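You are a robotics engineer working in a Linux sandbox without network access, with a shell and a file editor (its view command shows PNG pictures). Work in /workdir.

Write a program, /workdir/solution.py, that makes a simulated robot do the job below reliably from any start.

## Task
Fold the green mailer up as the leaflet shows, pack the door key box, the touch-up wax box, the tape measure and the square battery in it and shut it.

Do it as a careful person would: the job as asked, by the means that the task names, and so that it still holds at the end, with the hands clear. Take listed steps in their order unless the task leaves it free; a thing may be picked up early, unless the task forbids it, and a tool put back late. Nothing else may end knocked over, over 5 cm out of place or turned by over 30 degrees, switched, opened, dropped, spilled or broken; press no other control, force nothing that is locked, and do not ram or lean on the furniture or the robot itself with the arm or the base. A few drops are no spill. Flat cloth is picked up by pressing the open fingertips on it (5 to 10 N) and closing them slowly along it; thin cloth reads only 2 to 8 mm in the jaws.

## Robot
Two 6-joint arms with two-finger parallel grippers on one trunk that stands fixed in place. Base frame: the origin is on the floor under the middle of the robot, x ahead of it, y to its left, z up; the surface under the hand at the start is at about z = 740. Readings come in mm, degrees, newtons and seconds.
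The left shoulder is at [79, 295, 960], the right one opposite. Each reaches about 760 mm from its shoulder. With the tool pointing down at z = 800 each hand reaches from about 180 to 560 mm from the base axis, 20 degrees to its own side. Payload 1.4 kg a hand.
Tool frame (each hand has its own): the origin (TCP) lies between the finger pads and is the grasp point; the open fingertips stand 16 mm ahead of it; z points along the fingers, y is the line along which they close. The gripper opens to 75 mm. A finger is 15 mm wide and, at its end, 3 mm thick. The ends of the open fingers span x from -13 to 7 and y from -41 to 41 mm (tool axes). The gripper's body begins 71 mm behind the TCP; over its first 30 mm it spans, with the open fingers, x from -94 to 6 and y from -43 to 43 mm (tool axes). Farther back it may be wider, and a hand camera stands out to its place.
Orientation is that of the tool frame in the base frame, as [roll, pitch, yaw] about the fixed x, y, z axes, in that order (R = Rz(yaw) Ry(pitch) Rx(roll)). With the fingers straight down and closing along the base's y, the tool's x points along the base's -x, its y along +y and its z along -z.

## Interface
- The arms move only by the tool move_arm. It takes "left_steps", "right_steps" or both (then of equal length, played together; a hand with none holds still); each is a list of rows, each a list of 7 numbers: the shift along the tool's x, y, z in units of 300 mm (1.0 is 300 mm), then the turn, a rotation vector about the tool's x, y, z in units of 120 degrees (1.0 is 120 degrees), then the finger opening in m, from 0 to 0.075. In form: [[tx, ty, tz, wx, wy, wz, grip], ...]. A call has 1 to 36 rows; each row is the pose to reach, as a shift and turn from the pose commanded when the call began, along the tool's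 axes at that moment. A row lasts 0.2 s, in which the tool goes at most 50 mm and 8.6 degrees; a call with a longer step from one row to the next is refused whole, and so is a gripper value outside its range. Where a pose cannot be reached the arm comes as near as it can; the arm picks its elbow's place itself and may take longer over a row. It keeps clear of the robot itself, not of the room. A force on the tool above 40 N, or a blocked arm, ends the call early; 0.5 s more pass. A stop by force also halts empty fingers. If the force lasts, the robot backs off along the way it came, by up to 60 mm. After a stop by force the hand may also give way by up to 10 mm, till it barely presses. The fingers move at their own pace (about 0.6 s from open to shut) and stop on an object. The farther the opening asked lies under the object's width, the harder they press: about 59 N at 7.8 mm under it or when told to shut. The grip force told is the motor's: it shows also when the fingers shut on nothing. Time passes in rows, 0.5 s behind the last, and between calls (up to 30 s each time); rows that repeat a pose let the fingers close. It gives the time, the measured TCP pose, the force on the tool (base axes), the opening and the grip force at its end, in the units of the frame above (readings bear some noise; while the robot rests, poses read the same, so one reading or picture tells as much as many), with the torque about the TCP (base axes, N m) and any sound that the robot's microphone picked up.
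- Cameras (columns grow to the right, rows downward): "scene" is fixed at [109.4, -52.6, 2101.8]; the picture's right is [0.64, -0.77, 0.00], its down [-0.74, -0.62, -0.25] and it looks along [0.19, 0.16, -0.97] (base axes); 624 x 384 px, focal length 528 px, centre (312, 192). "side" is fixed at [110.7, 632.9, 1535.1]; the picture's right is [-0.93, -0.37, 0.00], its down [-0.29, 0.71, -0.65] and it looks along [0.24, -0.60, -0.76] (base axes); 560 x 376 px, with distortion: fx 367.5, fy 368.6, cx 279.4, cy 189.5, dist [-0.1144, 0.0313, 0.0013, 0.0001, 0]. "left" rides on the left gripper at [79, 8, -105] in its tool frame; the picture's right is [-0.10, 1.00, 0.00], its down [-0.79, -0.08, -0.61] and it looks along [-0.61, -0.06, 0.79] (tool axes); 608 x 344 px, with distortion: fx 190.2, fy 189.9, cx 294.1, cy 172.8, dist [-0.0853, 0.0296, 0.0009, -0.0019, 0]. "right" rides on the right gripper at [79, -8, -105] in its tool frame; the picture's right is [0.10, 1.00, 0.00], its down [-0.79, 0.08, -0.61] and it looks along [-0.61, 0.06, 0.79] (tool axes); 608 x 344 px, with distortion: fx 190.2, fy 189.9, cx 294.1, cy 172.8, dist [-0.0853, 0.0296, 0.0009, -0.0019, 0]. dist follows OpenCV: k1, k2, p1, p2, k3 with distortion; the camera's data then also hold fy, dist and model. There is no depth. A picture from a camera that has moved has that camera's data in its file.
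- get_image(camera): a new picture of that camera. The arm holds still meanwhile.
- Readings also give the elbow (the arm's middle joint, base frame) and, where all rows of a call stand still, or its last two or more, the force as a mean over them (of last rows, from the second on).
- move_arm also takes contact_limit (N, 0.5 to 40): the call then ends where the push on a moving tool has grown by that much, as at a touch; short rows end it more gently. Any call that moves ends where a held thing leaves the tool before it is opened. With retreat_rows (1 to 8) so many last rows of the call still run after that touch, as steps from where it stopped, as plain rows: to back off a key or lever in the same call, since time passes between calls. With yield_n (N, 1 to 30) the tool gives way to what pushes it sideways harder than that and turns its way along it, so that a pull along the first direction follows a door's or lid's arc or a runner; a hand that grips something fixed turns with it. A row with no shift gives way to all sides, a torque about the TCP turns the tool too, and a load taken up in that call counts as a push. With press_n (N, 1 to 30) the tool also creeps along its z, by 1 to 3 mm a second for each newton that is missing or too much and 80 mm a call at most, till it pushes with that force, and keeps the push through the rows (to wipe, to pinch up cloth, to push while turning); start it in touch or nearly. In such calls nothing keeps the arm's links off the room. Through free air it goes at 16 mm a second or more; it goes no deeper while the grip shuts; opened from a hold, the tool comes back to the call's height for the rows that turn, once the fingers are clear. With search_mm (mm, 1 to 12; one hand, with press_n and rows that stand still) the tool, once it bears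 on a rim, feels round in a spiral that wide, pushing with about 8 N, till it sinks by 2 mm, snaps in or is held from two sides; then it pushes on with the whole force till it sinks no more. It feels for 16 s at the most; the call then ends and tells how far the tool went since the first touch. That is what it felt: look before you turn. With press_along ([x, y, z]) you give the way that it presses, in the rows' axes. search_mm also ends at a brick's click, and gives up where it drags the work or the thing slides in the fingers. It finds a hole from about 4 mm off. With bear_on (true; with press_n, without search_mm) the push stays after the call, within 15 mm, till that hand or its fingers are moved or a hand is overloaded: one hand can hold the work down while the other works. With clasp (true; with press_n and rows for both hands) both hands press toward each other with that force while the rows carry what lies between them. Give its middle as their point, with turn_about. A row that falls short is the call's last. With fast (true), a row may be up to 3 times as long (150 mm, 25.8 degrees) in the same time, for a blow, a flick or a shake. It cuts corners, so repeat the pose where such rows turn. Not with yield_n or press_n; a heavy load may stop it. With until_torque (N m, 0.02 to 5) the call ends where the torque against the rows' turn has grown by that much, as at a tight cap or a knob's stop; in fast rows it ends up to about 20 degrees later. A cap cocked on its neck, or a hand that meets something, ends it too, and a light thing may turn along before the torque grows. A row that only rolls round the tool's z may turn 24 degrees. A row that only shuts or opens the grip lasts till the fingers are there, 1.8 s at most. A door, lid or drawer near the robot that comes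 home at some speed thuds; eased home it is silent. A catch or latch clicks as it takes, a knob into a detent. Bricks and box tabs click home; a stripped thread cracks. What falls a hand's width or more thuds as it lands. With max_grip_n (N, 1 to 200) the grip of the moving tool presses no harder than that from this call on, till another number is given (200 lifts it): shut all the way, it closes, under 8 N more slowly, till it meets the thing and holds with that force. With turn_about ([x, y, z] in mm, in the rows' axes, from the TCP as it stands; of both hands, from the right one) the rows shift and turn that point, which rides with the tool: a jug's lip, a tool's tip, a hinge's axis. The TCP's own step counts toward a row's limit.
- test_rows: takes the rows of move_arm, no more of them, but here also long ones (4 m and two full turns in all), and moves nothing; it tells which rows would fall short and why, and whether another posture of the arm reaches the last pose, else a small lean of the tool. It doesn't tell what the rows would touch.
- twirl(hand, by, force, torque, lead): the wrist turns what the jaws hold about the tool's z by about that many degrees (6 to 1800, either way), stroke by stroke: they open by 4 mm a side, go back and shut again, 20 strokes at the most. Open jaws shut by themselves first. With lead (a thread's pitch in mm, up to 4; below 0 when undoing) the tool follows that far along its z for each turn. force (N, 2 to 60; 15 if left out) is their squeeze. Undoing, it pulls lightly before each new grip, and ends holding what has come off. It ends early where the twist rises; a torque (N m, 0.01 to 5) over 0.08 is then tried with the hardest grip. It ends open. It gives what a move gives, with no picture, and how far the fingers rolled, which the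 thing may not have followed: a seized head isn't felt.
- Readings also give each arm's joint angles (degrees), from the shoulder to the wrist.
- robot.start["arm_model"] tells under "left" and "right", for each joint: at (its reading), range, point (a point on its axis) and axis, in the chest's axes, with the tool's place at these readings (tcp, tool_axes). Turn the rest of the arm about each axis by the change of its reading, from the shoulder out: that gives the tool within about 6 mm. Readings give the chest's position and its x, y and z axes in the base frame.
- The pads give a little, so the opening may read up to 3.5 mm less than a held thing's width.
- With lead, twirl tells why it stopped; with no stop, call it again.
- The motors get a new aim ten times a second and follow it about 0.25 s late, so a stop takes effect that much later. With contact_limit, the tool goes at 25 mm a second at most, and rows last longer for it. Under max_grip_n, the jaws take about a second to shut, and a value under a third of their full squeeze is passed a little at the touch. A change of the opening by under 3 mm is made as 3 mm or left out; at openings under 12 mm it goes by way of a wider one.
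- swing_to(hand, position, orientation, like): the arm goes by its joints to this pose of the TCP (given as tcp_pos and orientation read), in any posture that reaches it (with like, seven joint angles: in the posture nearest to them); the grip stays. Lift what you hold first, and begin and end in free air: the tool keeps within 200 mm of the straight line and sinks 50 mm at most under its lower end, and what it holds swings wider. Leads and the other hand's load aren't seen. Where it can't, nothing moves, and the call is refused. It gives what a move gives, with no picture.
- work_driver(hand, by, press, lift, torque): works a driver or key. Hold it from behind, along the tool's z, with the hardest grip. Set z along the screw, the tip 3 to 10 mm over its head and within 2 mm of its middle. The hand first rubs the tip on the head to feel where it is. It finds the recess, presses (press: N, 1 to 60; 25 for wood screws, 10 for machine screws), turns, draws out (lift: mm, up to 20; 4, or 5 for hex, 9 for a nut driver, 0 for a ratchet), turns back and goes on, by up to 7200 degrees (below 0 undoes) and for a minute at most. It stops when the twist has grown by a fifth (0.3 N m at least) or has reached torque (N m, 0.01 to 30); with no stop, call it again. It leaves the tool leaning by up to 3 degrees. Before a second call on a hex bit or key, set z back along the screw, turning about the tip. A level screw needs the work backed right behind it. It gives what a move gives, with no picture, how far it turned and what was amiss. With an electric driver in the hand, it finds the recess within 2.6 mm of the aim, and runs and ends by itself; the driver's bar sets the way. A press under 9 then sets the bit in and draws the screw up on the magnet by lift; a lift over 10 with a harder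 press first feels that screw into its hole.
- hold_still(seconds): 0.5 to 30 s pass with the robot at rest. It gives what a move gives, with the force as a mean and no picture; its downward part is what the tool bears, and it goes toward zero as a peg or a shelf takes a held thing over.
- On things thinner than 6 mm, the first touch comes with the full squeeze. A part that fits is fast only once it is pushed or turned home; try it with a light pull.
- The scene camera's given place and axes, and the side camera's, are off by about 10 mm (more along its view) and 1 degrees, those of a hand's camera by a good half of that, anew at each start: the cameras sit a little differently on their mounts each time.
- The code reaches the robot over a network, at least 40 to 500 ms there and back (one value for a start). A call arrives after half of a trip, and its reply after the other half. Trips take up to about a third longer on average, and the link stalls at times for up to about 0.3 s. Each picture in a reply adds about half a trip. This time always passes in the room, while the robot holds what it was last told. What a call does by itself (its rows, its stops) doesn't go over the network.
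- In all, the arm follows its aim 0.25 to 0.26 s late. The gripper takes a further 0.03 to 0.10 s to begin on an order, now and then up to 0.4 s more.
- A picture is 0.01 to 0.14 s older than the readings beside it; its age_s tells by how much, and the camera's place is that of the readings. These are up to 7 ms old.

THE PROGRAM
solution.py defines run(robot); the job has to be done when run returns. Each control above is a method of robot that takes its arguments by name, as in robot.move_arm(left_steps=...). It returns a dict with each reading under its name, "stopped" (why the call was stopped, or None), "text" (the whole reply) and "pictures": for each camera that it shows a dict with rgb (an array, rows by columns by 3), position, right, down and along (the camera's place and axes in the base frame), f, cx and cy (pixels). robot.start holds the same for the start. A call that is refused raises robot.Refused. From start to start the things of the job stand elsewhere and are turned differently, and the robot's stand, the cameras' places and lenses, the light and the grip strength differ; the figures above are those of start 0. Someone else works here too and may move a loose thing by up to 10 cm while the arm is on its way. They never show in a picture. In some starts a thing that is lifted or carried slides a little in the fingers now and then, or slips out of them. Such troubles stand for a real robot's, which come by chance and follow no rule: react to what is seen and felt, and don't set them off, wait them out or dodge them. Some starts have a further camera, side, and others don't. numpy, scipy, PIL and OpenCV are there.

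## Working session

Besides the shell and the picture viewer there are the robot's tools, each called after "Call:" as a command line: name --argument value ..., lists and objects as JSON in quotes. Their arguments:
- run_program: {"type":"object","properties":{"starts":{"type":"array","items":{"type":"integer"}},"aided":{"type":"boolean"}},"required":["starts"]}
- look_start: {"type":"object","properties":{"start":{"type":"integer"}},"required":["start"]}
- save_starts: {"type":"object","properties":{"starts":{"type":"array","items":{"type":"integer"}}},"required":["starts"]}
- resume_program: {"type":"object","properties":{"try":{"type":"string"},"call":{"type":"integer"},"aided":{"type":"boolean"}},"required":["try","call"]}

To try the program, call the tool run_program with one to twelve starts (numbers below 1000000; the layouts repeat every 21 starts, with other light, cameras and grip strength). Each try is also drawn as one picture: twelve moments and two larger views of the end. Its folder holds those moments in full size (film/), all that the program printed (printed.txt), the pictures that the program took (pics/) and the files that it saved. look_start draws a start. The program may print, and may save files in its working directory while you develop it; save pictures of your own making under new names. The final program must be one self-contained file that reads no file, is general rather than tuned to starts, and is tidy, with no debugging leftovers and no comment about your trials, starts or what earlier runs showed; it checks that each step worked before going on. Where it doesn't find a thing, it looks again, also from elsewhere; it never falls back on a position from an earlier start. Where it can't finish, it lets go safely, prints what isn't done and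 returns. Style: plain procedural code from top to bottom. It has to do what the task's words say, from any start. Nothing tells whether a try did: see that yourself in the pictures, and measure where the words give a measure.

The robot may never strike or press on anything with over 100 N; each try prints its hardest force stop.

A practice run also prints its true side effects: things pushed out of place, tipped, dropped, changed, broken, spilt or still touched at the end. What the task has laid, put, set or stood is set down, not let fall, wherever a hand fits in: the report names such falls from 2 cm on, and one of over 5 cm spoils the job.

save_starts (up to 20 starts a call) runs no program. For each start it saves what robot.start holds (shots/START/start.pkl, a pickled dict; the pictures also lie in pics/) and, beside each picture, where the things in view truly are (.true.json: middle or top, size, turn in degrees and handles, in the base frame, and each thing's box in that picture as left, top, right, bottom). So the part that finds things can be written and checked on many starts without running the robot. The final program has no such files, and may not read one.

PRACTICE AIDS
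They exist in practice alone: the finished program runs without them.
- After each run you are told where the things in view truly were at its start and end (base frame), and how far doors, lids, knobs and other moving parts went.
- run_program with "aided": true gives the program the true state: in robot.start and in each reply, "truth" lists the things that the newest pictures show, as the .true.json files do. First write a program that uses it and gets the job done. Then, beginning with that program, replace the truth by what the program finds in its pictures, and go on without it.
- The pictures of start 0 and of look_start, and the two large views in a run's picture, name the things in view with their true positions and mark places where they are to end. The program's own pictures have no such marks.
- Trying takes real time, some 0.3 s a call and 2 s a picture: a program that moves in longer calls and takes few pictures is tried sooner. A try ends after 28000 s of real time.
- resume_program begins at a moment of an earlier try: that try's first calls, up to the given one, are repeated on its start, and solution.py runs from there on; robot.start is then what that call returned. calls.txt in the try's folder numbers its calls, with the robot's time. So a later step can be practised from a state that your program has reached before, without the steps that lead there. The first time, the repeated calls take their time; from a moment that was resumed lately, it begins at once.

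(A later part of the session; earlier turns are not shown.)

View /workdir/tmp/m.png

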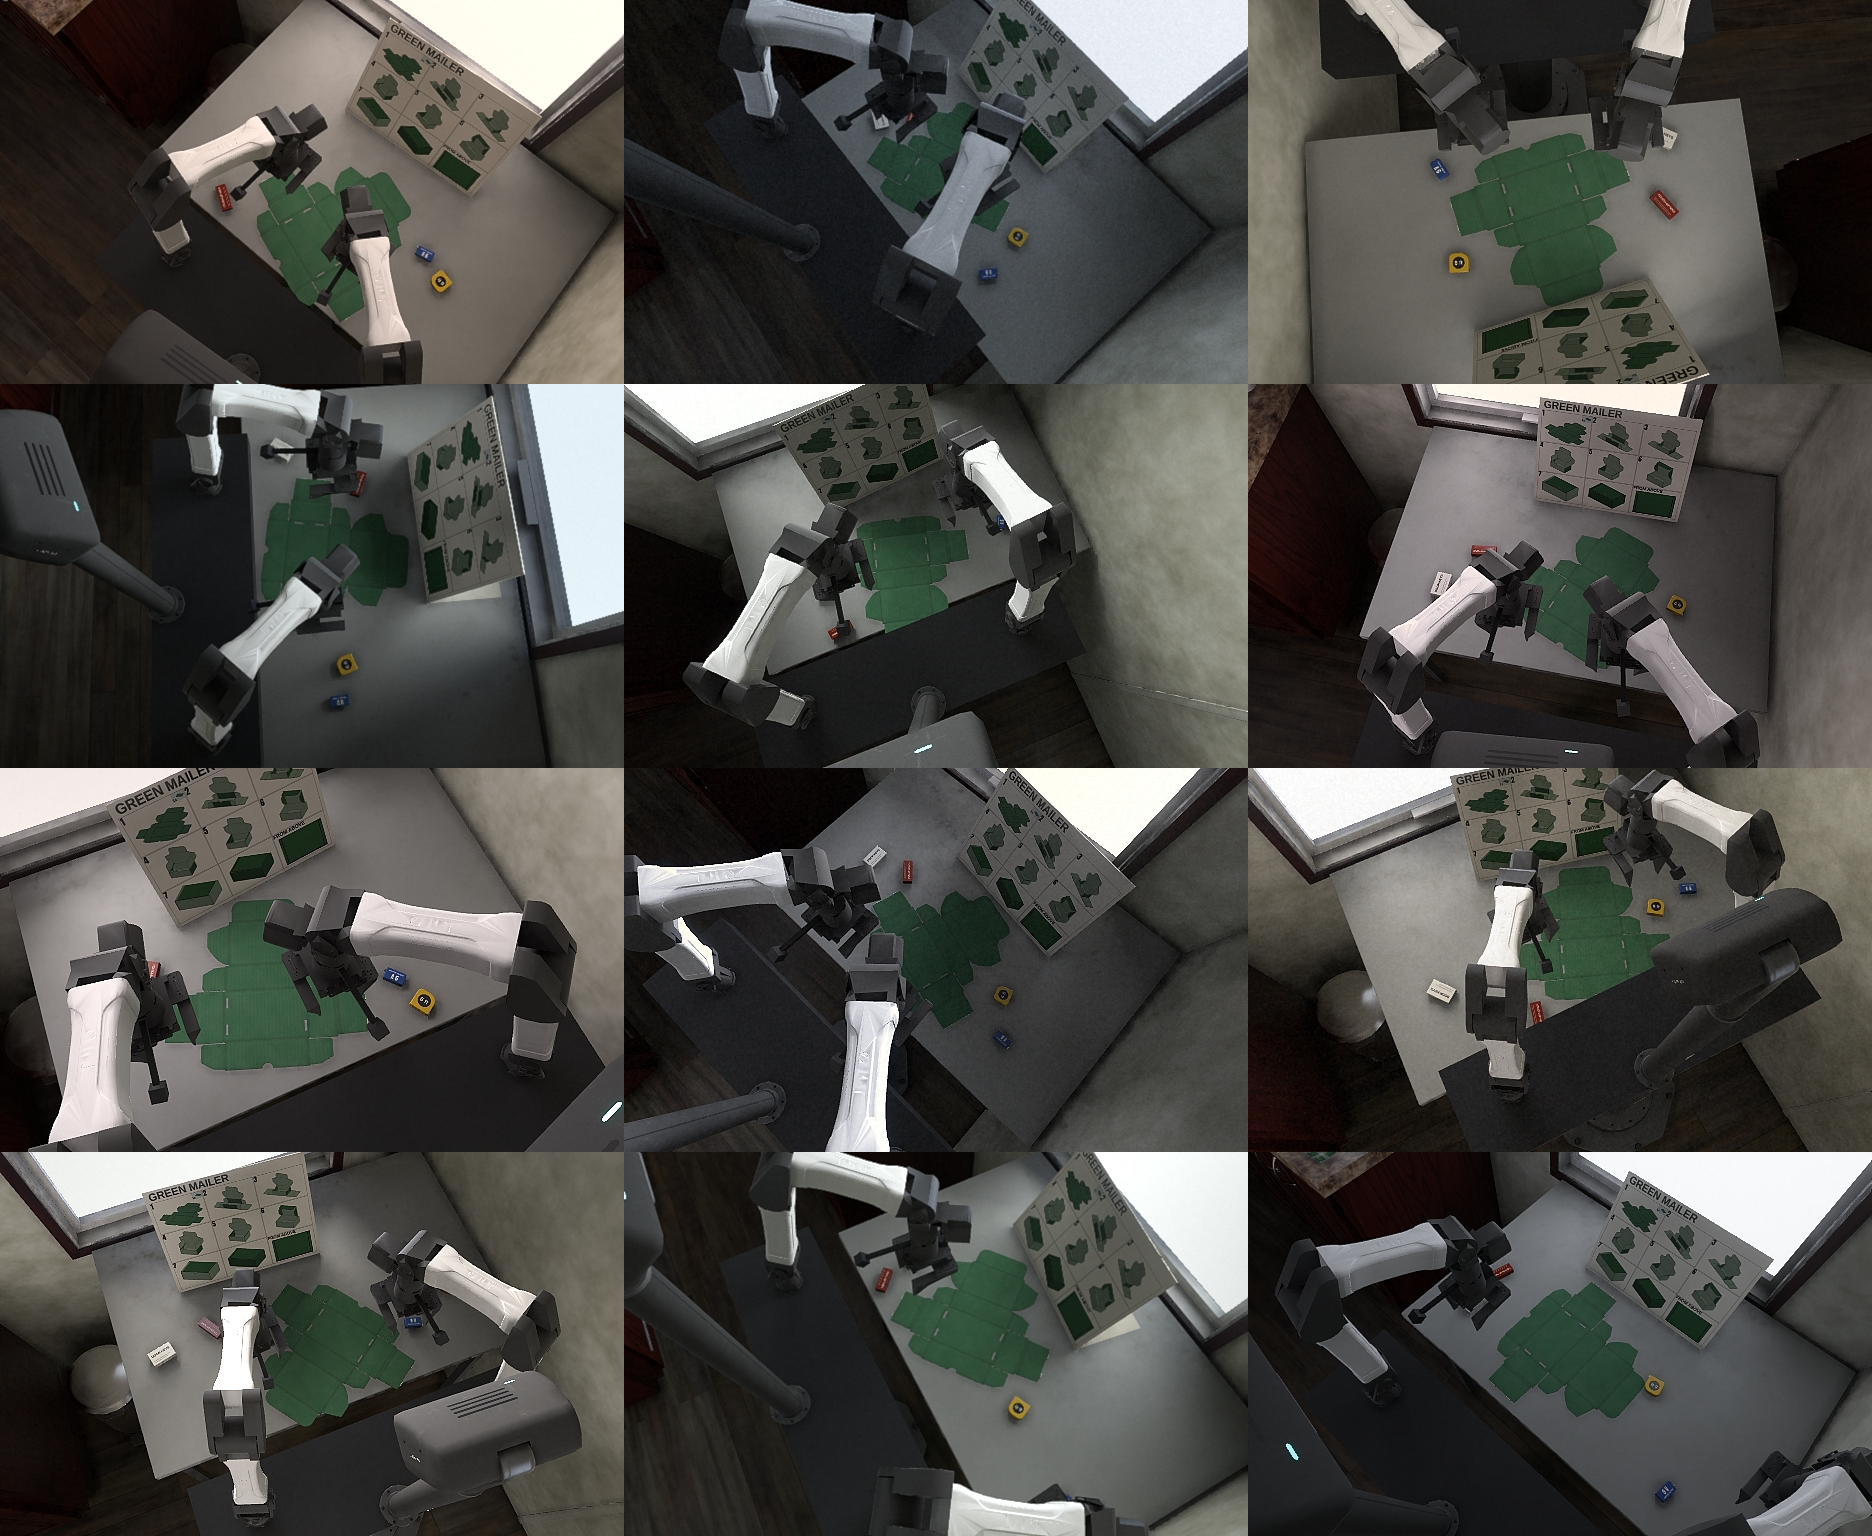

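```bash
cd /workdir; python3 -c "
import cv2, numpy as np
a=cv2.imread('shots/6/pics/000_scene.png')[0:170,90:340]
b=cv2.imread('shots/5/pics/000_scene.png')[0:150,270:470]
a=cv2.resize(a,None,fx=4,fy=4,interpolation=cv2.INTER_CUBIC); b=cv2.resize(b,(907,680),interpolation=cv2.INTER_CUBIC)
im=np.hstack([a,b]).astype(float)*1.6
cv2.imwrite('tmp/m.png',np.clip(im,0,255).astype(np.uint8))
"
```

```text
(no output)
```

View /workdir/tmp/m.png

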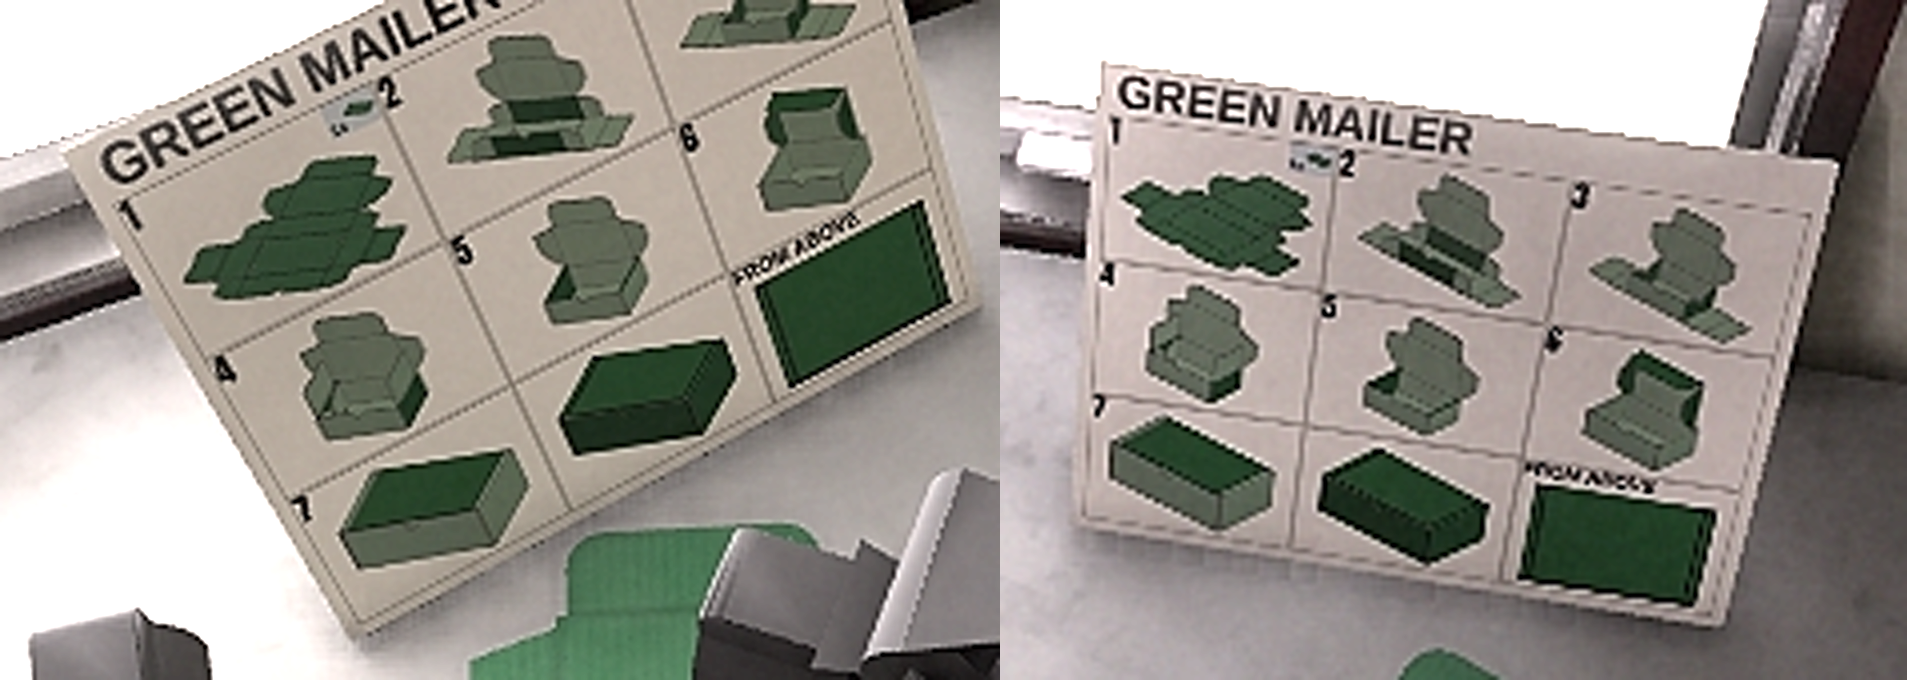

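```bash
cd /workdir; pip list 2>/dev/null | head -40; which gcc g++ cc clang
cat > solution.py <<'E'
import numpy as np, json, time, pickle
from scipy.spatial.transform import Rotation as Rot, Slerp

def pose(r,h):
    return np.array(r[h+'_tcp_pos']), Rot.from_euler('xyz',r[h+'_orientation'],degrees=True).as_matrix()

def run(robot):
    r=robot.start
    print([a for a in dir(robot) if not a.startswith('_')])
    print(json.dumps(r['truth'])[:100])
    st={'r':r}
    def go(h,p,R,g=0.075):
        p0,R0=pose(st['r'],h)
        d=R0.T@(np.array(p)-p0); w=Rot.from_matrix(R0.T@R).as_rotvec(degrees=True)
        n=int(max(np.linalg.norm(d)/35,np.linalg.norm(w)/7))+1
        rows=[list(d*k/n/300)+list(w*k/n/120)+[g] for k in range(1,n+1)]
        t=time.time()
        st['r']=robot.move_arm(**{h+'_steps':rows})
        print('go',h,np.round(p),np.round(pose(st['r'],h)[0]),st['r'][h+'_orientation'],st['r']['stopped'],list(st['r']['pictures']),time.time()-t)
    D=np.diag([-1.,1,-1])
    def ry(a): return Rot.from_euler('y',a,degrees=True).as_matrix()
    go('right',[300,-450,950],D)
    print(st['r']['text'])
    go('left',[300,450,950],D)
    a=robot.get_image(camera='scene'); print(a['text'], list(a))
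    go('left',[400,10,900],ry(25)@D)
    robot.get_image(camera='left')
    go('left',[480,10,860],ry(25)@D)
    robot.get_image(camera='left')
    go('left',[560,10,860],ry(25)@D)
    robot.get_image(camera='left')
    go('left',[450,110,830],ry(25)@D)
    robot.get_image(camera='left')
    go('left',[450,-100,830],ry(25)@D)
    robot.get_image(camera='left')
    go('left',[600,0,920],ry(-10)@D)
    a=robot.get_image(camera='left')
    for t in a['truth']: print(t)
E
```

```text
which: no gcc in (/usr/local/sbin:/usr/local/bin:/usr/sbin:/usr/bin:/sbin:/bin)
which: no g++ in (/usr/local/sbin:/usr/local/bin:/usr/sbin:/usr/bin:/sbin:/bin)
which: no cc in (/usr/local/sbin:/usr/local/bin:/usr/sbin:/usr/bin:/sbin:/bin)
which: no clang in (/usr/local/sbin:/usr/local/bin:/usr/sbin:/usr/bin:/sbin:/bin)
```

Call:
run_program --starts '[2]' --aided true

```text
start 2: the program ran to its end; ended at 16 s after 15 calls; force stops 0; side effects: none; picture: runs/003_start2/film.png
truly, at the start (base frame, mm): green mailer middle [460.0, 10.0, 741.0], turned -78.0 degrees; door key box middle [363.0, 311.0, 748.0], turned 59.0 degrees; green mailer inside top [463.0, 11.0, 743.0], turned -78.0 degrees; touch-up wax box middle [527.0, 296.0, 748.0], turned 35.0 degrees; tape measure middle [610.0, -193.0, 748.0], turned 87.0 degrees; square battery middle [387.0, -222.0, 748.0], turned -152.0 degrees; green mailer left inner wall middle [421.0, 188.0, 741.0], turned to 0.0 degrees (shut 90.0, open 0.0); green mailer left wall top middle [428.0, 156.0, 741.0], turned to 0.0 degrees (shut 90.0, open 0.0); green mailer left front ear middle [357.0, 99.0, 741.0], turned to -0.0 degrees (shut 90.0, open 0.0); green mailer right front ear middle [403.0, -113.0, 741.0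], turned to -0.0 degrees (shut 90.0, open 0.0); green mailer left outer wall middle [435.0, 125.0, 741.0], turned to -0.0 degrees (shut 90.0, open 0.0); green mailer front wall middle [379.0, -7.0, 741.0], turned to 0.0 degrees (shut 90.0, open 0.0); green mailer right outer wall middle [484.0, -105.0, 741.0], turned to -0.0 degrees (shut 90.0, open 0.0); green mailer left back ear middle [517.0, 133.0, 741.0], turned to 0.0 degrees (shut 90.0, open 0.0); green mailer right wall top middle [491.0, -137.0, 741.0], turned to 0.0 degrees (shut 90.0, open 0.0); green mailer right inner wall middle [498.0, -168.0, 741.0], turned to 0.0 degrees (shut 90.0, open 0.0)
truly, at the end (base frame, mm): green mailer middle [460.0, 10.0, 741.0], turned -78.0 degrees; door key box middle [363.0, 311.0, 748.0], turned 59.0 degrees; green mailer inside top [463.0, 11.0, 743.0], turned -78.0 degrees; touch-up wax box middle [527.0, 296.0, 748.0], turned 35.0 degrees; tape measure middle [610.0, -193.0, 748.0], turned 87.0 degrees; square battery middle [387.0, -222.0, 748.0], turned -152.0 degrees; green mailer left front ear middle [357.0, 99.0, 741.0], turned to -0.0 degrees (shut 90.0, open 0.0); green mailer left outer wall middle [435.0, 125.0, 741.0], turned to -0.0 degrees (shut 90.0, open 0.0); green mailer left wall top middle [428.0, 156.0, 741.0], turned to 0.0 degrees (shut 90.0, open 0.0); green mailer left inner wall middle [421.0, 188.0, 741.0], turned to 0.0 degrees (shut 90.0, open 0.0); green mailer front wall middle [379.0, -7.0, 741.0], turned to 0.0 degrees (shut 90.0, open 0.0); green mailer left back ear middle [517.0, 133.0, 741.0], turned to 0.0 degrees (shut 90.0, open 0.0); green mailer back wall middle [541.0, 27.0, 741.0], turned to -0.0 degrees (shut 90.0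, open 0.0); green mailer left lid wing middle [600.0, 141.0, 741.0], turned to 0.0 degrees (shut 90.0, open 0.0); green mailer right front ear middle [403.0, -113.0, 741.0], turned to -0.0 degrees (shut 90.0, open 0.0); green mailer lid middle [620.0, 45.0, 741.0], turned to -0.0 degrees (shut 90.0, open 0.0)
truly, parts that move: green mailer left inner wall turns from 90 (shut) to 0 (open) degrees: 0 at the start, 0 to 0 on the way, 0 at the end; green mailer left wall top turns from 90 (shut) to 0 (open) degrees: 0 at the start, 0 to 0 on the way, 0 at the end; green mailer left front ear turns from 90 (shut) to 0 (open) degrees: -0 at the start, -0 to -0 on the way, -0 at the end; green mailer right front ear turns from 90 (shut) to 0 (open) degrees: -0 at the start, -0 to -0 on the way, -0 at the end; green mailer left outer wall turns from 90 (shut) to 0 (open) degrees: -0 at the start, -0 to -0 on the way, -0 at the end; green mailer front wall turns from 90 (shut) to 0 (open) degrees: 0 at the start, 0 to 0 on the way, 0 at the end; green mailer right outer wall turns from 90 (shut) to 0 (open) degrees: -0 at the start, -0 to -0 on the way, -0 at the end; green mailer left back ear turns from 90 (shut) to 0 (open) degrees: 0 at the start, 0 to 0 on the way, 0 at the end
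32.0, 81.0], 'yaw': -78.0}
{'name': 'touch-up wax box', 'centre': [527.0, 296.0, 748.0], 'size': [70.0, 28.0, 17.0], 'yaw': 35.0, 'tilt': 0, 'foot_top_z': [740.0, 757.0]}
{'name': 'tape measure', 'centre': [610.0, -193.0, 748.0], 'size': [44.0, 44.0, 17.0], 'yaw': 87.0, 'tilt': 0, 'foot_top_z': [740.0, 757.0]}
{'name': 'square battery', 'centre': [387.0, -222.0, 748.0], 'size': [48.0, 26.0, 17.0], 'yaw': -152.0, 'tilt': 0, 'foot_top_z': [740.0, 757.0]}
{'name': 'green mailer left front ear', 'centre': [357.0, 99.0, 741.0], 'handles': [[357.0, 118.0, 741.0]], 'moves': 'turns', 'axis': [0.98, 0.21, 0.0], 'pivot': [360.0, 75.0, 741.0], 'now': -0.0, 'shut_open': [90.0, 0.0]}
{'name': 'green mailer left outer wall', 'centre': [435.0, 125.0, 741.0], 'moves': 'turns', 'axis': [0.98, 0.21, 0.0], 'pivot': [441.0, 96.0, 741.0], 'now': -0.0, 'shut_open': [90.0, 0.0]}
{'name': 'green mailer left wall top', 'centre': [428.0, 156.0, 741.0], 'moves': 'turns', 'axis': [0.98, 0.21, 0.0], 'pivot': [429.0, 153.0, 741.0], 'now': 0.0, 'shut_open': [90.0, 0.0]}
{'name': 'green mailer left inner wall', 'centre': [421.0, 188.0, 741.0], 'handles': [[417.0, 208.0, 741.0]], 'moves': 'turns', 'axis': [0.98, 0.21, 0.0], 'pivot': [427.0, 160.0, 741.0], 'now': 0.0, 'shut_open': [90.0, 0.0]}
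{'name': 'green mailer front wall', 'centre': [379.0, -7.0, 741.0], 'moves': 'turns', 'axis': [-0.21, 0.98, 0.0], 'pivot': [407.0, -1.0, 741.0], 'now': 0.0, 'shut_open': [90.0, 0.0]}
{'name': 'green mailer left back ear', 'centre': [517.0, 133.0, 741.0], 'handles': [[509.0, 150.0, 741.0]], 'moves': 'turns', 'axis': [0.98, 0.21, 0.0], 'pivot': [524.0, 111.0, 741.0], 'now': 0.0, 'shut_open': [90.0, 0.0]}
{'name': 'green mailer back wall', 'centre': [541.0, 27.0, 741.0], 'moves': 'turns', 'axis': [0.21, -0.98, 0.0], 'pivot': [512.0, 21.0, 741.0], 'now': -0.0, 'shut_open': [90.0, 0.0]}
{'name': 'green mailer left lid wing', 'centre': [600.0, 141.0, 741.0], 'handles': [[607.0, 162.0, 741.0]], 'moves': 'turns', 'axis': [0.98, 0.21, 0.0], 'pivot': [603.0, 119.0, 741.0], 'now': 0.0, 'shut_open': [90.0, 0.0]}
{'name': 'green mailer right front ear', 'centre': [403.0, -113.0, 741.0], 'handles': [[410.0, -130.0, 741.0]], 'moves': 'turns', 'axis': [-0.98, -0.21, 0.0], 'pivot': [396.0, -91.0, 741.0], 'now': -0.0, 'shut_open': [90.0, 0.0]}
{'name': 'green mailer lid', 'centre': [620.0, 45.0, 741.0], 'moves': 'turns', 'axis': [0.21, -0.98, 0.0], 'pivot': [569.0, 33.0, 741.0], 'now': -0.0, 'shut_open': [90.0, 0.0]}
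```

```bash
cd /workdir; ls runs/003_start2 runs/003_start2/*/ | tr '\n' ' '; head -45 runs/003_start2/printed.txt | cut -c1-300; cat runs/003_start2/calls.txt | cut -c1-150 | head -5; python3 -c "
import pkgutil; print([m.name for m in pkgutil.iter_modules() if 'site-packages' in str(m.module_finder)])"
```

```text
runs/003_start2: calls.txt film film.png pics printed.txt solution.py  runs/003_start2/film/: 00_0s.png 01_0s.png 02_5s.png 03_5s.png 04_5s.png 05_6s.png 06_6s.png 07_12s.png 08_12s.png 09_12s.png 10_16s.png 11_16s.png  runs/003_start2/pics/: 000_left.json 000_left.png 000_right.json 000_right.png 000_scene.json 000_scene.png 000_side.json 000_side.png 004_scene.json 004_scene.png 006_left.json 006_left.png 008_left.json 008_left.png 011_left.json 011_left.png 013_left.json 013_left.png 015_left.json 015_left.png 017_left.json 017_left.png ['Refused', 'start']
[{"name": "green mailer", "centre": [460.0, 10.0, 741.0], "size": [176.0, 108.0, 3.0], "yaw": -78.0,
go right [ 300 -450  950] [ 298. -449.  952.] [-179.7, 0.4, 178.5] None [] 2.487915277481079
clock: 2.9
left_tcp_pos: [349.7, 184.5, 949.8]
left_orientation: [179.9, 0.1, 179.7]
left_ft_force: [-0.9, 0.9, -0.3]
left_ft_torque: [-0.01, -0.02, 0.03]
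left_gripper_width: 75.0
left_grasp_force: 0.1
left_joint angles: [19.2, 18.0, 0.0, 90.6, 71.4, 90.1, 18.8]
left_elbow: [156.2, 267.0, 1210.9]
right_tcp_pos: [298.5, -448.9, 952.5]
right_orientation: [-179.7, 0.4, 178.5]
right_ft_force: [-5.2, 2.7, -2.6]
right_ft_torque: [0.0, -0.06, -0.06]
right_gripper_width: 75.0
right_grasp_force: 0.1
right_joint angles: [-27.9, 10.2, 0.0, 99.6, 69.7, 90.1, -26.4]
right_elbow: [118.8, -330.9, 1220.1]
right joints allow a turn about the tool's z of: [150.0, -90.0]
chest position: [-0.1, -0.1, 959.9]
chest axes: [[1.0, 0.0, 0.0], [0.0, 1.0, 0.0], [0.0, 0.0, 1.0]]
go left [300 450 950] [293. 449. 950.] [179.5, -0.6, -179.1] None [] 1.967766523361206
taken ['stopped', 'text', 'taken', 'truth', 'pictures']
go left [400  10 900] [369. 139. 917.] [-179.6, -16.2, 178.4] None [] 3.4378020763397217
go left [480  10 860] [370. 137. 916.] [-179.7, -16.4, 178.6] None [] 1.4089295864105225
go left [560  10 860] [373. 136. 916.] [-179.6, -16.2, 178.6] None [] 1.0757386684417725
go left [450 110 830] [376. 134. 906.] [-179.7, -17.2, 178.9] None [] 1.140899419784546
go left [ 450 -100  830] [380. 127. 902.] [-179.6, -17.0, 179.2] None [] 1.3025503158569336
go left [600   0 920] [388. 122. 902.] [-179.1, -15.7, 179.2] None [] 1.448150634765625
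{'name': 'green mailer', 'centre': [460.0, 10.0, 741.0], 'size': [176.0, 108.0, 3.0], 'yaw': -78.0, 'tilt': 0, 'foot_top_z': [740.0, 743.0]}
{'name': 'door key box', 'centre': [363.0, 311.0, 748.0], 'size': [65.0, 40.0, 17.0], 'yaw': 59.0, 'tilt': 0, 'foot_top_z': [740.0, 757.0]}
{'name': 'green mailer inside', 'top': [463.0, 11.0, 743.0], 'size': [132.0, 81.0], 'yaw': -78.0}
{'name': 'touch-up wax box', 'centre': [527.0, 296.0, 748.0], 'size': [70.0, 28.0, 17.0], 'yaw': 35.0, 'tilt': 0, 'foot_top_z': [740.0, 757.0]}
{'name': 'tape measure', 'centre': [610.0, -193.0, 748.0], 'size': [44.0, 44.0, 17.0], 'yaw': 87.0, 'tilt': 0, 'foot_top_z': [740.0, 757.0]}
{'name': 'square battery', 'centre': [387.0, -222.0, 748.0], 'size': [48.0, 26.0, 17.0], 'yaw': -152.0, 'tilt': 0, 'foot_top_z': [740.0, 757.0]}
{'name': 'green mailer left front ear', 'centre': [357.0, 99.0, 741.0], 'handles': [[357.0, 118.0, 741.0]], 'moves': 'turns', 'axis': [0.98, 0.21, 0.0], 'pivot': [360.0, 75.0, 741.0], 'now': -0.0, 'shut_open': [90.0, 0.0]}
{'name': 'green mailer left outer wall', 'centre': [435.0, 125.0, 741.0], 'moves': 'turns', 'axis': [0.98, 0.21, 0.0], 'pivot': [441.0, 96.0, 741.0], 'now': -0.0, 'shut_open': [90.0, 0.0]}
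{'name': 'green mailer left wall top', 'centre': [428.0, 156.0, 741.0], 'moves': 'turns', 'axis': [0.98, 0.21, 0.0], 'pivot': [429.0, 153.0, 741.0], 'now': 0.0, 'shut_open': [90.0, 0.0]}
{'name': 'green mailer left inner wall', 'centre': [421.0, 188.0, 741.0], 'handles': [[417.0, 208.0, 741.0]], 'moves': 'turns', 'axis': [0.98, 0.21, 0.0], 'pivot': [427.0, 160.0, 741.0], 'now': 0.0, 'shut_open': [90.0, 0.0]}
{'name': 'green mailer front wall', 'centre': [379.0, -7.0, 741.0], 'moves': 'turns', 'axis': [-0.21, 0.98, 0.0], 'pivot': [407.0, -1.0, 741.0], 'now': 0.0, 'shut_open': [90.0, 0.0]}
{'name': 'green mailer left back ear', 'centre': [517.0, 133.0, 741.0], 'handles': [[509.0, 150.0, 741.0]], 'moves': 'turns', 'axis': [0.98, 0.21, 0.0], 'pivot': [524.0, 111.0, 741.0], 'now': 0.0, 'shut_open': [90.0, 0.0]}
{'name': 'green mailer back wall', 'centre': [541.0, 27.0, 741.0], 'moves': 'turns', 'axis': [0.21, -0.98, 0.0], 'pivot': [512.0, 21.0, 741.0], 'now': -0.0, 'shut_open': [90.0, 0.0]}
{'name': 'green mailer left lid wing', 'centre': [600.0, 141.0, 741.0], 'handles': [[607.0, 162.0, 741.0]], 'moves': 'turns', 'axis': [0.98, 0.21, 0.0], 'pivot': [603.0, 119.0, 741.0], 'now': 0.0, 'shut_open': [90.0, 0.0]}
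1 2.9 s move_arm
2 5.3 s move_arm
3 5.6 s get_image
4 8.7 s move_arm
5 8.9 s get_image
['OpenGL', 'PIL', 'absl', 'etils', 'fsspec', 'glfw', 'importlib_resources', 'mujoco', 'numpy', 'scipy', 'typing_extensions', 'zipp']
```

```bash
cd /workdir; python3 -c "import mujoco; print(mujoco.__version__)"; cat > tmp/geo.py <<'E'
import json,glob,pickle,collections
import numpy as np
acc=collections.defaultdict(list)
for s in range(40):
    th={}
    for c in ['scene','left','right','side']:
        try: d=json.load(open(f'shots/{s}/pics/000_{c}.true.json'))
        except: continue
        for t in d['things']: th[t['name']]=t
    m=th['green mailer']; c=np.array(m['centre']); y=np.radians(m['yaw'])
    # refine yaw
    if 'green mailer right inner wall' in th and 'green mailer left inner wall' in th:
        d=np.array(th['green mailer right inner wall']['centre'])-np.array(th['green mailer left inner wall']['centre']); y=np.arctan2(d[1],d[0])
    R=np.array([[np.cos(y),np.sin(y),0],[-np.sin(y),np.cos(y),0],[0,0,1]])
    for n,t in th.items():
        if 'moves' in t:
            acc[n].append(np.r_[R@(np.array(t['centre'])-c),R@(np.array(t['pivot'])-c),R@(np.array(t.get('handles',[c])[0])-c),R@t['axis']])
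        if 'inside' in n: acc[n].append(R@(np.array(t['top'])-c))
np.set_printoptions(precision=1,suppress=True,linewidth=200)
for n,v in sorted(acc.items()): print(n[13:].ljust(18),len(v),np.mean(v,0))
E
python3 tmp/geo.py; python3 -c "
import pickle,numpy as np
for s in [0,5,10]:
    d=pickle.load(open(f'/workdir/shots/{s}/start.pkl','rb'))
    for c,p in d['pictures'].items(): print(s,c,p['rgb'].shape,np.round(p['position']),p['f'],p['cx'],p['cy'],p.get('dist'),p.get('model'))
"
```

```text
3.10.0
back wall          23 [ 0.3 83.1  0.   0.1 53.9  0.   0.   0.   0.   1.  -0.   0. ]
front wall         26 [ -0.1 -82.7   0.   -0.1 -54.    0.    0.    0.    0.   -1.    0.    0. ]
inside             40 [-0.  4.  2.]
left back ear      23 [-108.6   81.6    0.   -85.    83.8    0.  -127.    77.6    0.     0.     1.     0. ]
left front ear     34 [-108.8  -81.6    0.   -85.1  -83.7    0.  -126.9  -77.8    0.     0.     1.     0. ]
left inner wall    30 [-181.8   -0.     0.  -153.2   -0.     0.  -202.5    0.     0.     0.     1.     0. ]
left lid wing      15 [ -98.3  165.2    0.   -77.1  162.7    0.  -117.9  176.1    0.     0.     1.     0. ]
left outer wall    37 [-117.5    0.1    0.   -88.4   -0.1    0.     0.     0.     0.     0.     1.     0. ]
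left wall top      31 [-149.8   -0.1    0.  -146.4   -0.     0.     0.     0.     0.     0.     1.     0. ]
lid                15 [  0.  164.5   0.   -0.1 111.7   0.    0.    0.    0.    1.   -0.    0. ]
right back ear     27 [108.5  81.6   0.   84.9  83.8   0.  127.   77.8   0.   -0.   -1.    0. ]
right front ear    29 [108.6 -81.7   0.   85.  -83.8   0.  126.8 -77.9   0.   -0.   -1.    0. ]
right inner wall   25 [181.7  -0.1   0.  153.1  -0.2   0.  202.4  -0.1   0.   -0.   -1.    0. ]
right lid wing     13 [ 98.2 164.9   0.2  77.  162.8   0.2 118.1 176.    0.2  -0.   -1.    0. ]
right outer wall   31 [117.5  -0.    0.   88.3  -0.1   0.    0.    0.    0.   -0.   -1.    0. ]
right wall top     28 [149.9  -0.2   0.  146.3  -0.2   0.    0.    0.    0.   -0.   -1.    0. ]
tuck flap          6 [  0.7 242.2   0.    0.5 216.5   0.    0.7 259.6   0.    1.   -0.    0. ]
0 scene (384, 624, 3) [ 109.  -53. 2102.] 527.5 312.0 192.0 None None
0 right (344, 608, 3) [ 191.  -34. 1056.] 190.2 294.1 172.8 [-0.0853  0.0296  0.0009 -0.0019  0.    ] radial
0 left (344, 608, 3) [ 250.  228. 1055.] 190.2 294.1 172.8 [-0.0853  0.0296  0.0009 -0.0019  0.    ] radial
0 side (376, 560, 3) [ 111.  633. 1535.] 367.5 279.4 189.5 [-1.144e-01  3.130e-02  1.300e-03  1.000e-04  0.000e+00] radial
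5 scene (384, 624, 3) [ -11.  -41. 2088.] 527.5 312.0 192.0 None None
5 right (344, 608, 3) [ 174. -109. 1121.] 190.2 294.1 172.8 [-0.0853  0.0296  0.0009 -0.0019  0.    ] radial
5 left (344, 608, 3) [ 220.  154. 1080.] 190.2 294.1 172.8 [-0.0853  0.0296  0.0009 -0.0019  0.    ] radial
5 side (376, 560, 3) [ 884.  574. 1520.] 392.7 279.4 189.5 [-1.144e-01  3.130e-02  1.300e-03  1.000e-04  0.000e+00] radial
10 scene (384, 624, 3) [ 128. -369. 1793.] 432.2 312.0 192.0 None None
10 right (344, 608, 3) [ 175. -478. 1054.] 190.2 294.1 172.8 [-0.0853  0.0296  0.0009 -0.0019  0.    ] radial
10 left (344, 608, 3) [ 229.  130. 1057.] 190.2 294.1 172.8 [-0.0853  0.0296  0.0009 -0.0019  0.    ] radial
10 side (376, 560, 3) [-512. 1540. 2097.] 454.0 279.4 189.5 [-1.144e-01  3.130e-02  1.300e-03  1.000e-04  0.000e+00] radial
```

```bash
cd /workdir; python3 -c "
import cv2, numpy as np
ims=[cv2.imread(f'runs/003_start2/pics/{n}.png') for n in ['004_scene','015_left']]
ims=[cv2.resize(i,(1216,int(1216*i.shape[0]/i.shape[1])),interpolation=cv2.INTER_CUBIC) for i in ims]
cv2.imwrite('tmp/m.png',np.vstack(ims))
"
```

```text
(no output)
```

View /workdir/tmp/m.png

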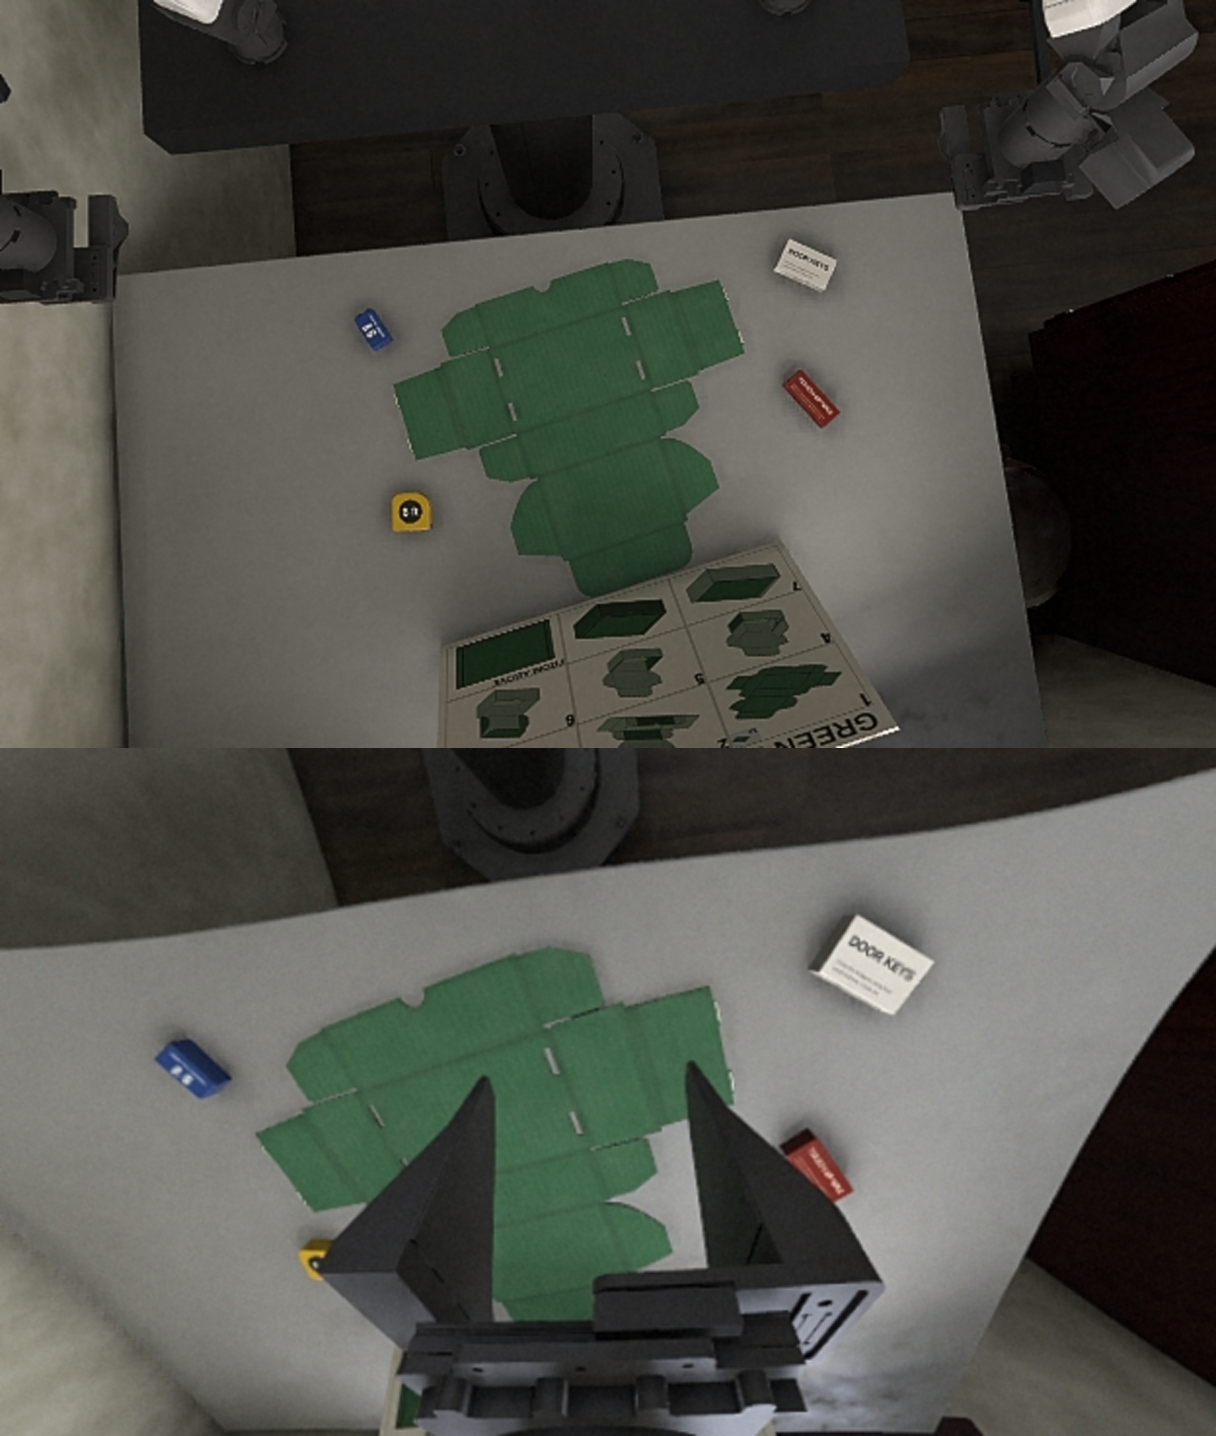

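```bash
mkdir -p /workdir/dev; cd /workdir
cat > tmp/k.py <<'E'
import pickle,numpy as np
from scipy.spatial.transform import Rotation as Rot
np.set_printoptions(precision=2,suppress=True,linewidth=200)
for s in [0,7]:
  d=pickle.load(open(f'shots/{s}/start.pkl','rb'))
  for h in ['left','right']:
    m=d['arm_model'][h]
    at=np.array(m['at']);P=np.array(m['point']);A=np.array(m['axis']);tcp=np.array(m['tcp']);T=np.array(m['tool_axes'])
    tgt=np.array([0,0,0,90,0,90,0.])
    P=P.copy();A=A.copy(); T=T.copy()
    for j in range(6,-1,-1):
        if j==2: continue
        R=Rot.from_rotvec(A[j]/np.linalg.norm(A[j])*np.radians(tgt[j]-at[j])).as_matrix()
        for k in range(j+1,7): P[k]=P[j]+R@(P[k]-P[j]); A[k]=R@A[k]
        tcp=P[j]+R@(tcp-P[j]); T=(R@T.T).T
    print(h);print(np.hstack([P,A]));print(tcp,T.ravel())
E
python3 tmp/k.py | head -20
```

```text
left
[[ 60.   300.   -40.9    0.     0.    -1.  ]
 [ 80.06 299.94   0.     0.     1.     0.  ]
 [ 80.06 299.94   0.     0.     0.     0.  ]
 [ 79.96 299.96 264.01   0.     1.     0.  ]
 [324.99 299.99 324.03   0.     1.     0.  ]
 [399.   299.97 363.5   -0.     0.     1.  ]
 [434.29 300.02 323.99  -1.    -0.    -0.  ]]
[565.33 299.93 280.09] [ 0. -0. -1.  0.  1. -0.  1.  0.  0.]
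right
[[  60.   -300.    -40.9     0.      0.      1.  ]
 [  79.96 -299.98    0.      0.      1.      0.  ]
 [  79.96 -299.98    0.      0.      0.      0.  ]
 [  80.02 -299.96  264.04    0.      1.     -0.  ]
 [ 325.06 -299.99  324.03    0.      1.     -0.  ]
 [ 399.09 -300.    363.49   -0.      0.     -1.  ]
 [ 434.36 -300.04  323.95    1.     -0.     -0.  ]]
[ 565.39 -299.96  279.94] [-0. -0. -1. -0.  1. -0.  1. -0. -0.]
left
[[ 60.   300.   -40.9    0.     0.    -1.  ]
```

```bash
cd /workdir; cat > dev/base.py <<'E'
import numpy as np
import cv2
from scipy.spatial.transform import Rotation as Rot

HANDS = ('left', 'right')
X, Y, Z = np.eye(3)
S = {}


def rot(axis, degrees):
    axis = np.asarray(axis, float)
    return Rot.from_rotvec(axis / np.linalg.norm(axis) * np.radians(degrees)).as_matrix()


def unit(v):
    v = np.asarray(v, float)
    return v / np.linalg.norm(v)


def frame(R, p):
    T = np.eye(4)
    T[:3, :3], T[:3, 3] = R, p
    return T


def inv(T):
    return frame(T[:3, :3].T, -T[:3, :3].T @ T[:3, 3])


def apply(T, points):
    return np.asarray(points, float) @ T[:3, :3].T + T[:3, 3]


def turn_of(R):
    return Rot.from_matrix(R[:3, :3]).as_rotvec(degrees=True)


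def aim(z, x):
    z = unit(z)
    x = unit(np.asarray(x, float) - z * np.dot(x, z))
    return np.column_stack([x, np.cross(z, x), z])


def joints_for(hand, T):
    side = 1 if hand == 'left' else -1
    R = T[:3, :3]
    w = T[:3, 3] - 166.3 * R[:, 2] - 44.0 * R[:, 0] - [60, 300 * side, 960]
    az = np.arctan2(w[1], w[0])
    c, s = np.cos(az), np.sin(az)
    L = np.array([[c, s, 0], [-s, c, 0], [0, 0, 1]]) @ R
    swing = np.arcsin(np.clip(L[1, 2], -1, 1))
    pitch = np.arctan2(-L[2, 2], L[0, 2])
    roll = np.arctan2(L[1, 0], L[1, 1])
    r = np.hypot(w[0], w[1]) - 20 - 74 * np.cos(pitch)
    h = w[2] + 74 * np.sin(pitch)
    d = np.hypot(r, h)
    bend = np.arccos(np.clip((d * d - 264.0 ** 2 - 252.2 ** 2) / (2 * 264.0 * 252.2), -1, 1))
    upper = np.arctan2(r, h) - np.arctan2(252.2 * np.sin(bend), 264.0 + 252.2 * np.cos(bend))
    q = np.degrees([-side * az, upper, bend, pitch - upper - bend, side * swing, -side * roll])
    q += [0, 0, 13.76, 76.24, 90, 0]
    margin = min(np.min(q - [-148, -88, 2, -88, 2, -118]), np.min([173, 118, 175, 88, 178, 118] - q), (508 - d) / 2)
    return q, margin


def reading(hand):
    r = S['reply']
    return frame(Rot.from_euler('xyz', r[hand + '_orientation'], degrees=True).as_matrix(), r[hand + '_tcp_pos'])


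def begin(robot):
    S['robot'], S['reply'] = robot, robot.start
    S['cmd'] = {h: reading(h) for h in HANDS}
    S['grip'] = {h: min(75.0, robot.start[h + '_gripper_width']) for h in HANDS}


def blend(A, B, s):
    w = Rot.from_matrix(A[:3, :3].T @ B[:3, :3]).as_rotvec()
    return frame(A[:3, :3] @ Rot.from_rotvec(w * s).as_matrix(), A[:3, 3] + s * (B[:3, 3] - A[:3, 3]))


def play(paths, grips=None, step=40.0, turn=8.0, rest=0, **options):
    """Move the hands through lists of commanded poses, both in step with each other."""
    grips = grips or {}
    hands = list(paths)
    last = {h: S['cmd'][h] for h in hands}
    rows = {h: [] for h in hands}
    for k in range(max(len(p) for p in paths.values())):
        goal = {h: paths[h][min(k, len(paths[h]) - 1)] for h in hands}
        n = max(max(np.linalg.norm(goal[h][:3, 3] - last[h][:3, 3]) / step,
                    np.linalg.norm(turn_of(inv(last[h]) @ goal[h])) / turn) for h in hands)
        n = max(1, int(np.ceil(n)))
        for h in hands:
            rows[h] += [blend(last[h], goal[h], (i + 1) / n) for i in range(n)]
        last = goal
    for h in hands:
        rows[h] += [last[h]] * rest
        S['grip'][h] = grips.get(h, S['grip'][h])
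    for first in range(0, len(rows[hands[0]]), 36):
        steps = {}
        for h in hands:
            moves = [inv(S['cmd'][h]) @ T for T in rows[h][first:first + 36]]
            steps[h + '_steps'] = [[*map(float, M[:3, 3] / 300), *map(float, turn_of(M) / 120), S['grip'][h] / 1000] for M in moves]
        S['reply'] = S['robot'].move_arm(**steps, **options)
        for h in hands:
            S['cmd'][h] = reading(h) if S['reply']['stopped'] else rows[h][first:first + 36][-1]
        if S['reply']['stopped']:
            break
    return S['reply']['stopped']


def go(hand, *poses, grip=None, **options):
    return play({hand: list(poses) or [S['cmd'][hand]]}, {} if grip is None else {hand: grip}, **options)


def look(camera):
    reply = S['robot'].get_image(camera=camera)
    S['seen'] = reply
    return reply['pictures'][camera]
E
cat > dev/dbg.py <<'E'

import pickle
np.set_printoptions(precision=1, suppress=True, linewidth=200)
DOWN = np.diag([-1., 1, -1])
LOG = []
def truth():
    return {t['name'].replace('green mailer ', ''): t for t in S.get('seen', S['reply']).get('truth', [])}
def true_box(r=None):
    t = {t['name']: t for t in (r or S['reply'])['truth']}['green mailer']
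    return frame(rot(Z, t['yaw']), [t['centre'][0], t['centre'][1], 740.0])
def short(n):
    return ''.join(w[0] for w in n.split()).upper() if ' ' in n else n
def angles(r=None):
    r = r or S['reply']
    out = []
    for t in r.get('truth', []):
        if t['name'] == 'green mailer': out.append('box%s y%s t%s' % (t['centre'], t['yaw'], t['tilt']))
    return ' '.join(out + sorted('%s=%.0f' % (short(t['name'][13:]), t['now']) for t in r.get('truth', []) if 'now' in t and abs(t['now']) > 0.9))
def show(tag, *hands):
    r = S['reply']
    for h in hands:
        T = reading(h); C = S['cmd'][h]
        print(tag, h[0], 't%.1f' % r['clock'], 'p', T[:3, 3], 'p-cmd', T[:3, 3] - C[:3, 3], 'rot', C[:3, :3] @ turn_of(inv(C) @ T), 'F', np.array(r[h + '_ft_force']), 'w', r[h + '_gripper_width'], r['stopped'] or '')
def snap(cam, tag=''):
    p = look(cam)
    LOG.append({'tag': tag, 'cam': cam, 'pic': p, 'reply': {k: v for k, v in S['reply'].items() if k != 'pictures'}, 'truth': S['seen'].get('truth'), 'cmd': dict(S['cmd'])})
    pickle.dump(LOG, open('log.pkl', 'wb'))
    return p
E
cat > dev/e2.py <<'E'

def cam_pose(hand, eye, target, up):
    s = 1 if hand == 'left' else -1
    along = unit([-0.61, -0.06 * s, 0.79]); down = unit([-0.79, -0.08 * s, -0.61])
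    C = frame(aim(along, np.cross(down, along)), [79, 8 * s, -105])
    a = unit(np.array(target, float) - eye)
    return frame(aim(a, np.cross(-np.array(up, float), a)), eye) @ inv(C)

def run(robot):
    begin(robot)
    B = true_box()
    print(joints_for('left', reading('left')), robot.start['left_joint angles'], joints_for('right', reading('right')), robot.start['right_joint angles'])
    play({'left': [frame(DOWN, [350, 200, 900])], 'right': [frame(DOWN, [350, -400, 930])]})
    show('a', 'left', 'right')
    for (u, v, z) in [(0, -10, 110), (-130, -30, 60), (-110, 90, 60), (-80, 200, 60), (0, 240, 50), (0, -60, 50), (-170, 20, 40), (0, 100, 150)]:
        p = apply(B, [u, v, z])
        best = None
        for lean in (25, 20, 15, 10, 5, 0, -5, -10, -20):
            az = np.degrees(np.arctan2(p[1] - 300, p[0] - 60))
            T = frame(rot(Z, az) @ rot(Y, lean) @ DOWN, p)
            if joints_for('left', T)[1] > 4:
                best = T; break
        if best is None: print('no', u, v); continue
        go('left', best, rest=1)
        show('lean%d' % lean, 'left'); print('   ', joints_for('left', reading('left'))[0], S['reply']['left_joint angles'])
        snap('left', 'blank')
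    go('left', frame(DOWN, [380, 250, 920]))
    go('right', frame(DOWN, [400, -30, 830]), rest=1)
    show('r', 'right')
    snap('right', 'blank')
    for yaw, grip in ((0, 75), (45, 75), (90, 75), (90, 0), (135, 0), (0, 0), (-45, 0)):
        T = frame(rot(Z, yaw) @ DOWN, [400, -30, 900])
        if joints_for('right', T)[1] < 2: print('skip', yaw); continue
        play({'right': [T], 'left': [frame(rot(Z, -90) @ rot(Y, -50) @ DOWN, [400, 140, 880])]}, {'right': grip}, rest=2)
        show('g', 'left', 'right')
        snap('left', 'grip')
E
cat > dev/mk.sh <<'E'
#!/bin/bash
cd /workdir/dev; cat "$@" > ../solution.py; python3 -m py_compile ../solution.py && echo built
E
chmod +x dev/mk.sh; dev/mk.sh base.py dbg.py e2.py
```

```text
built
```

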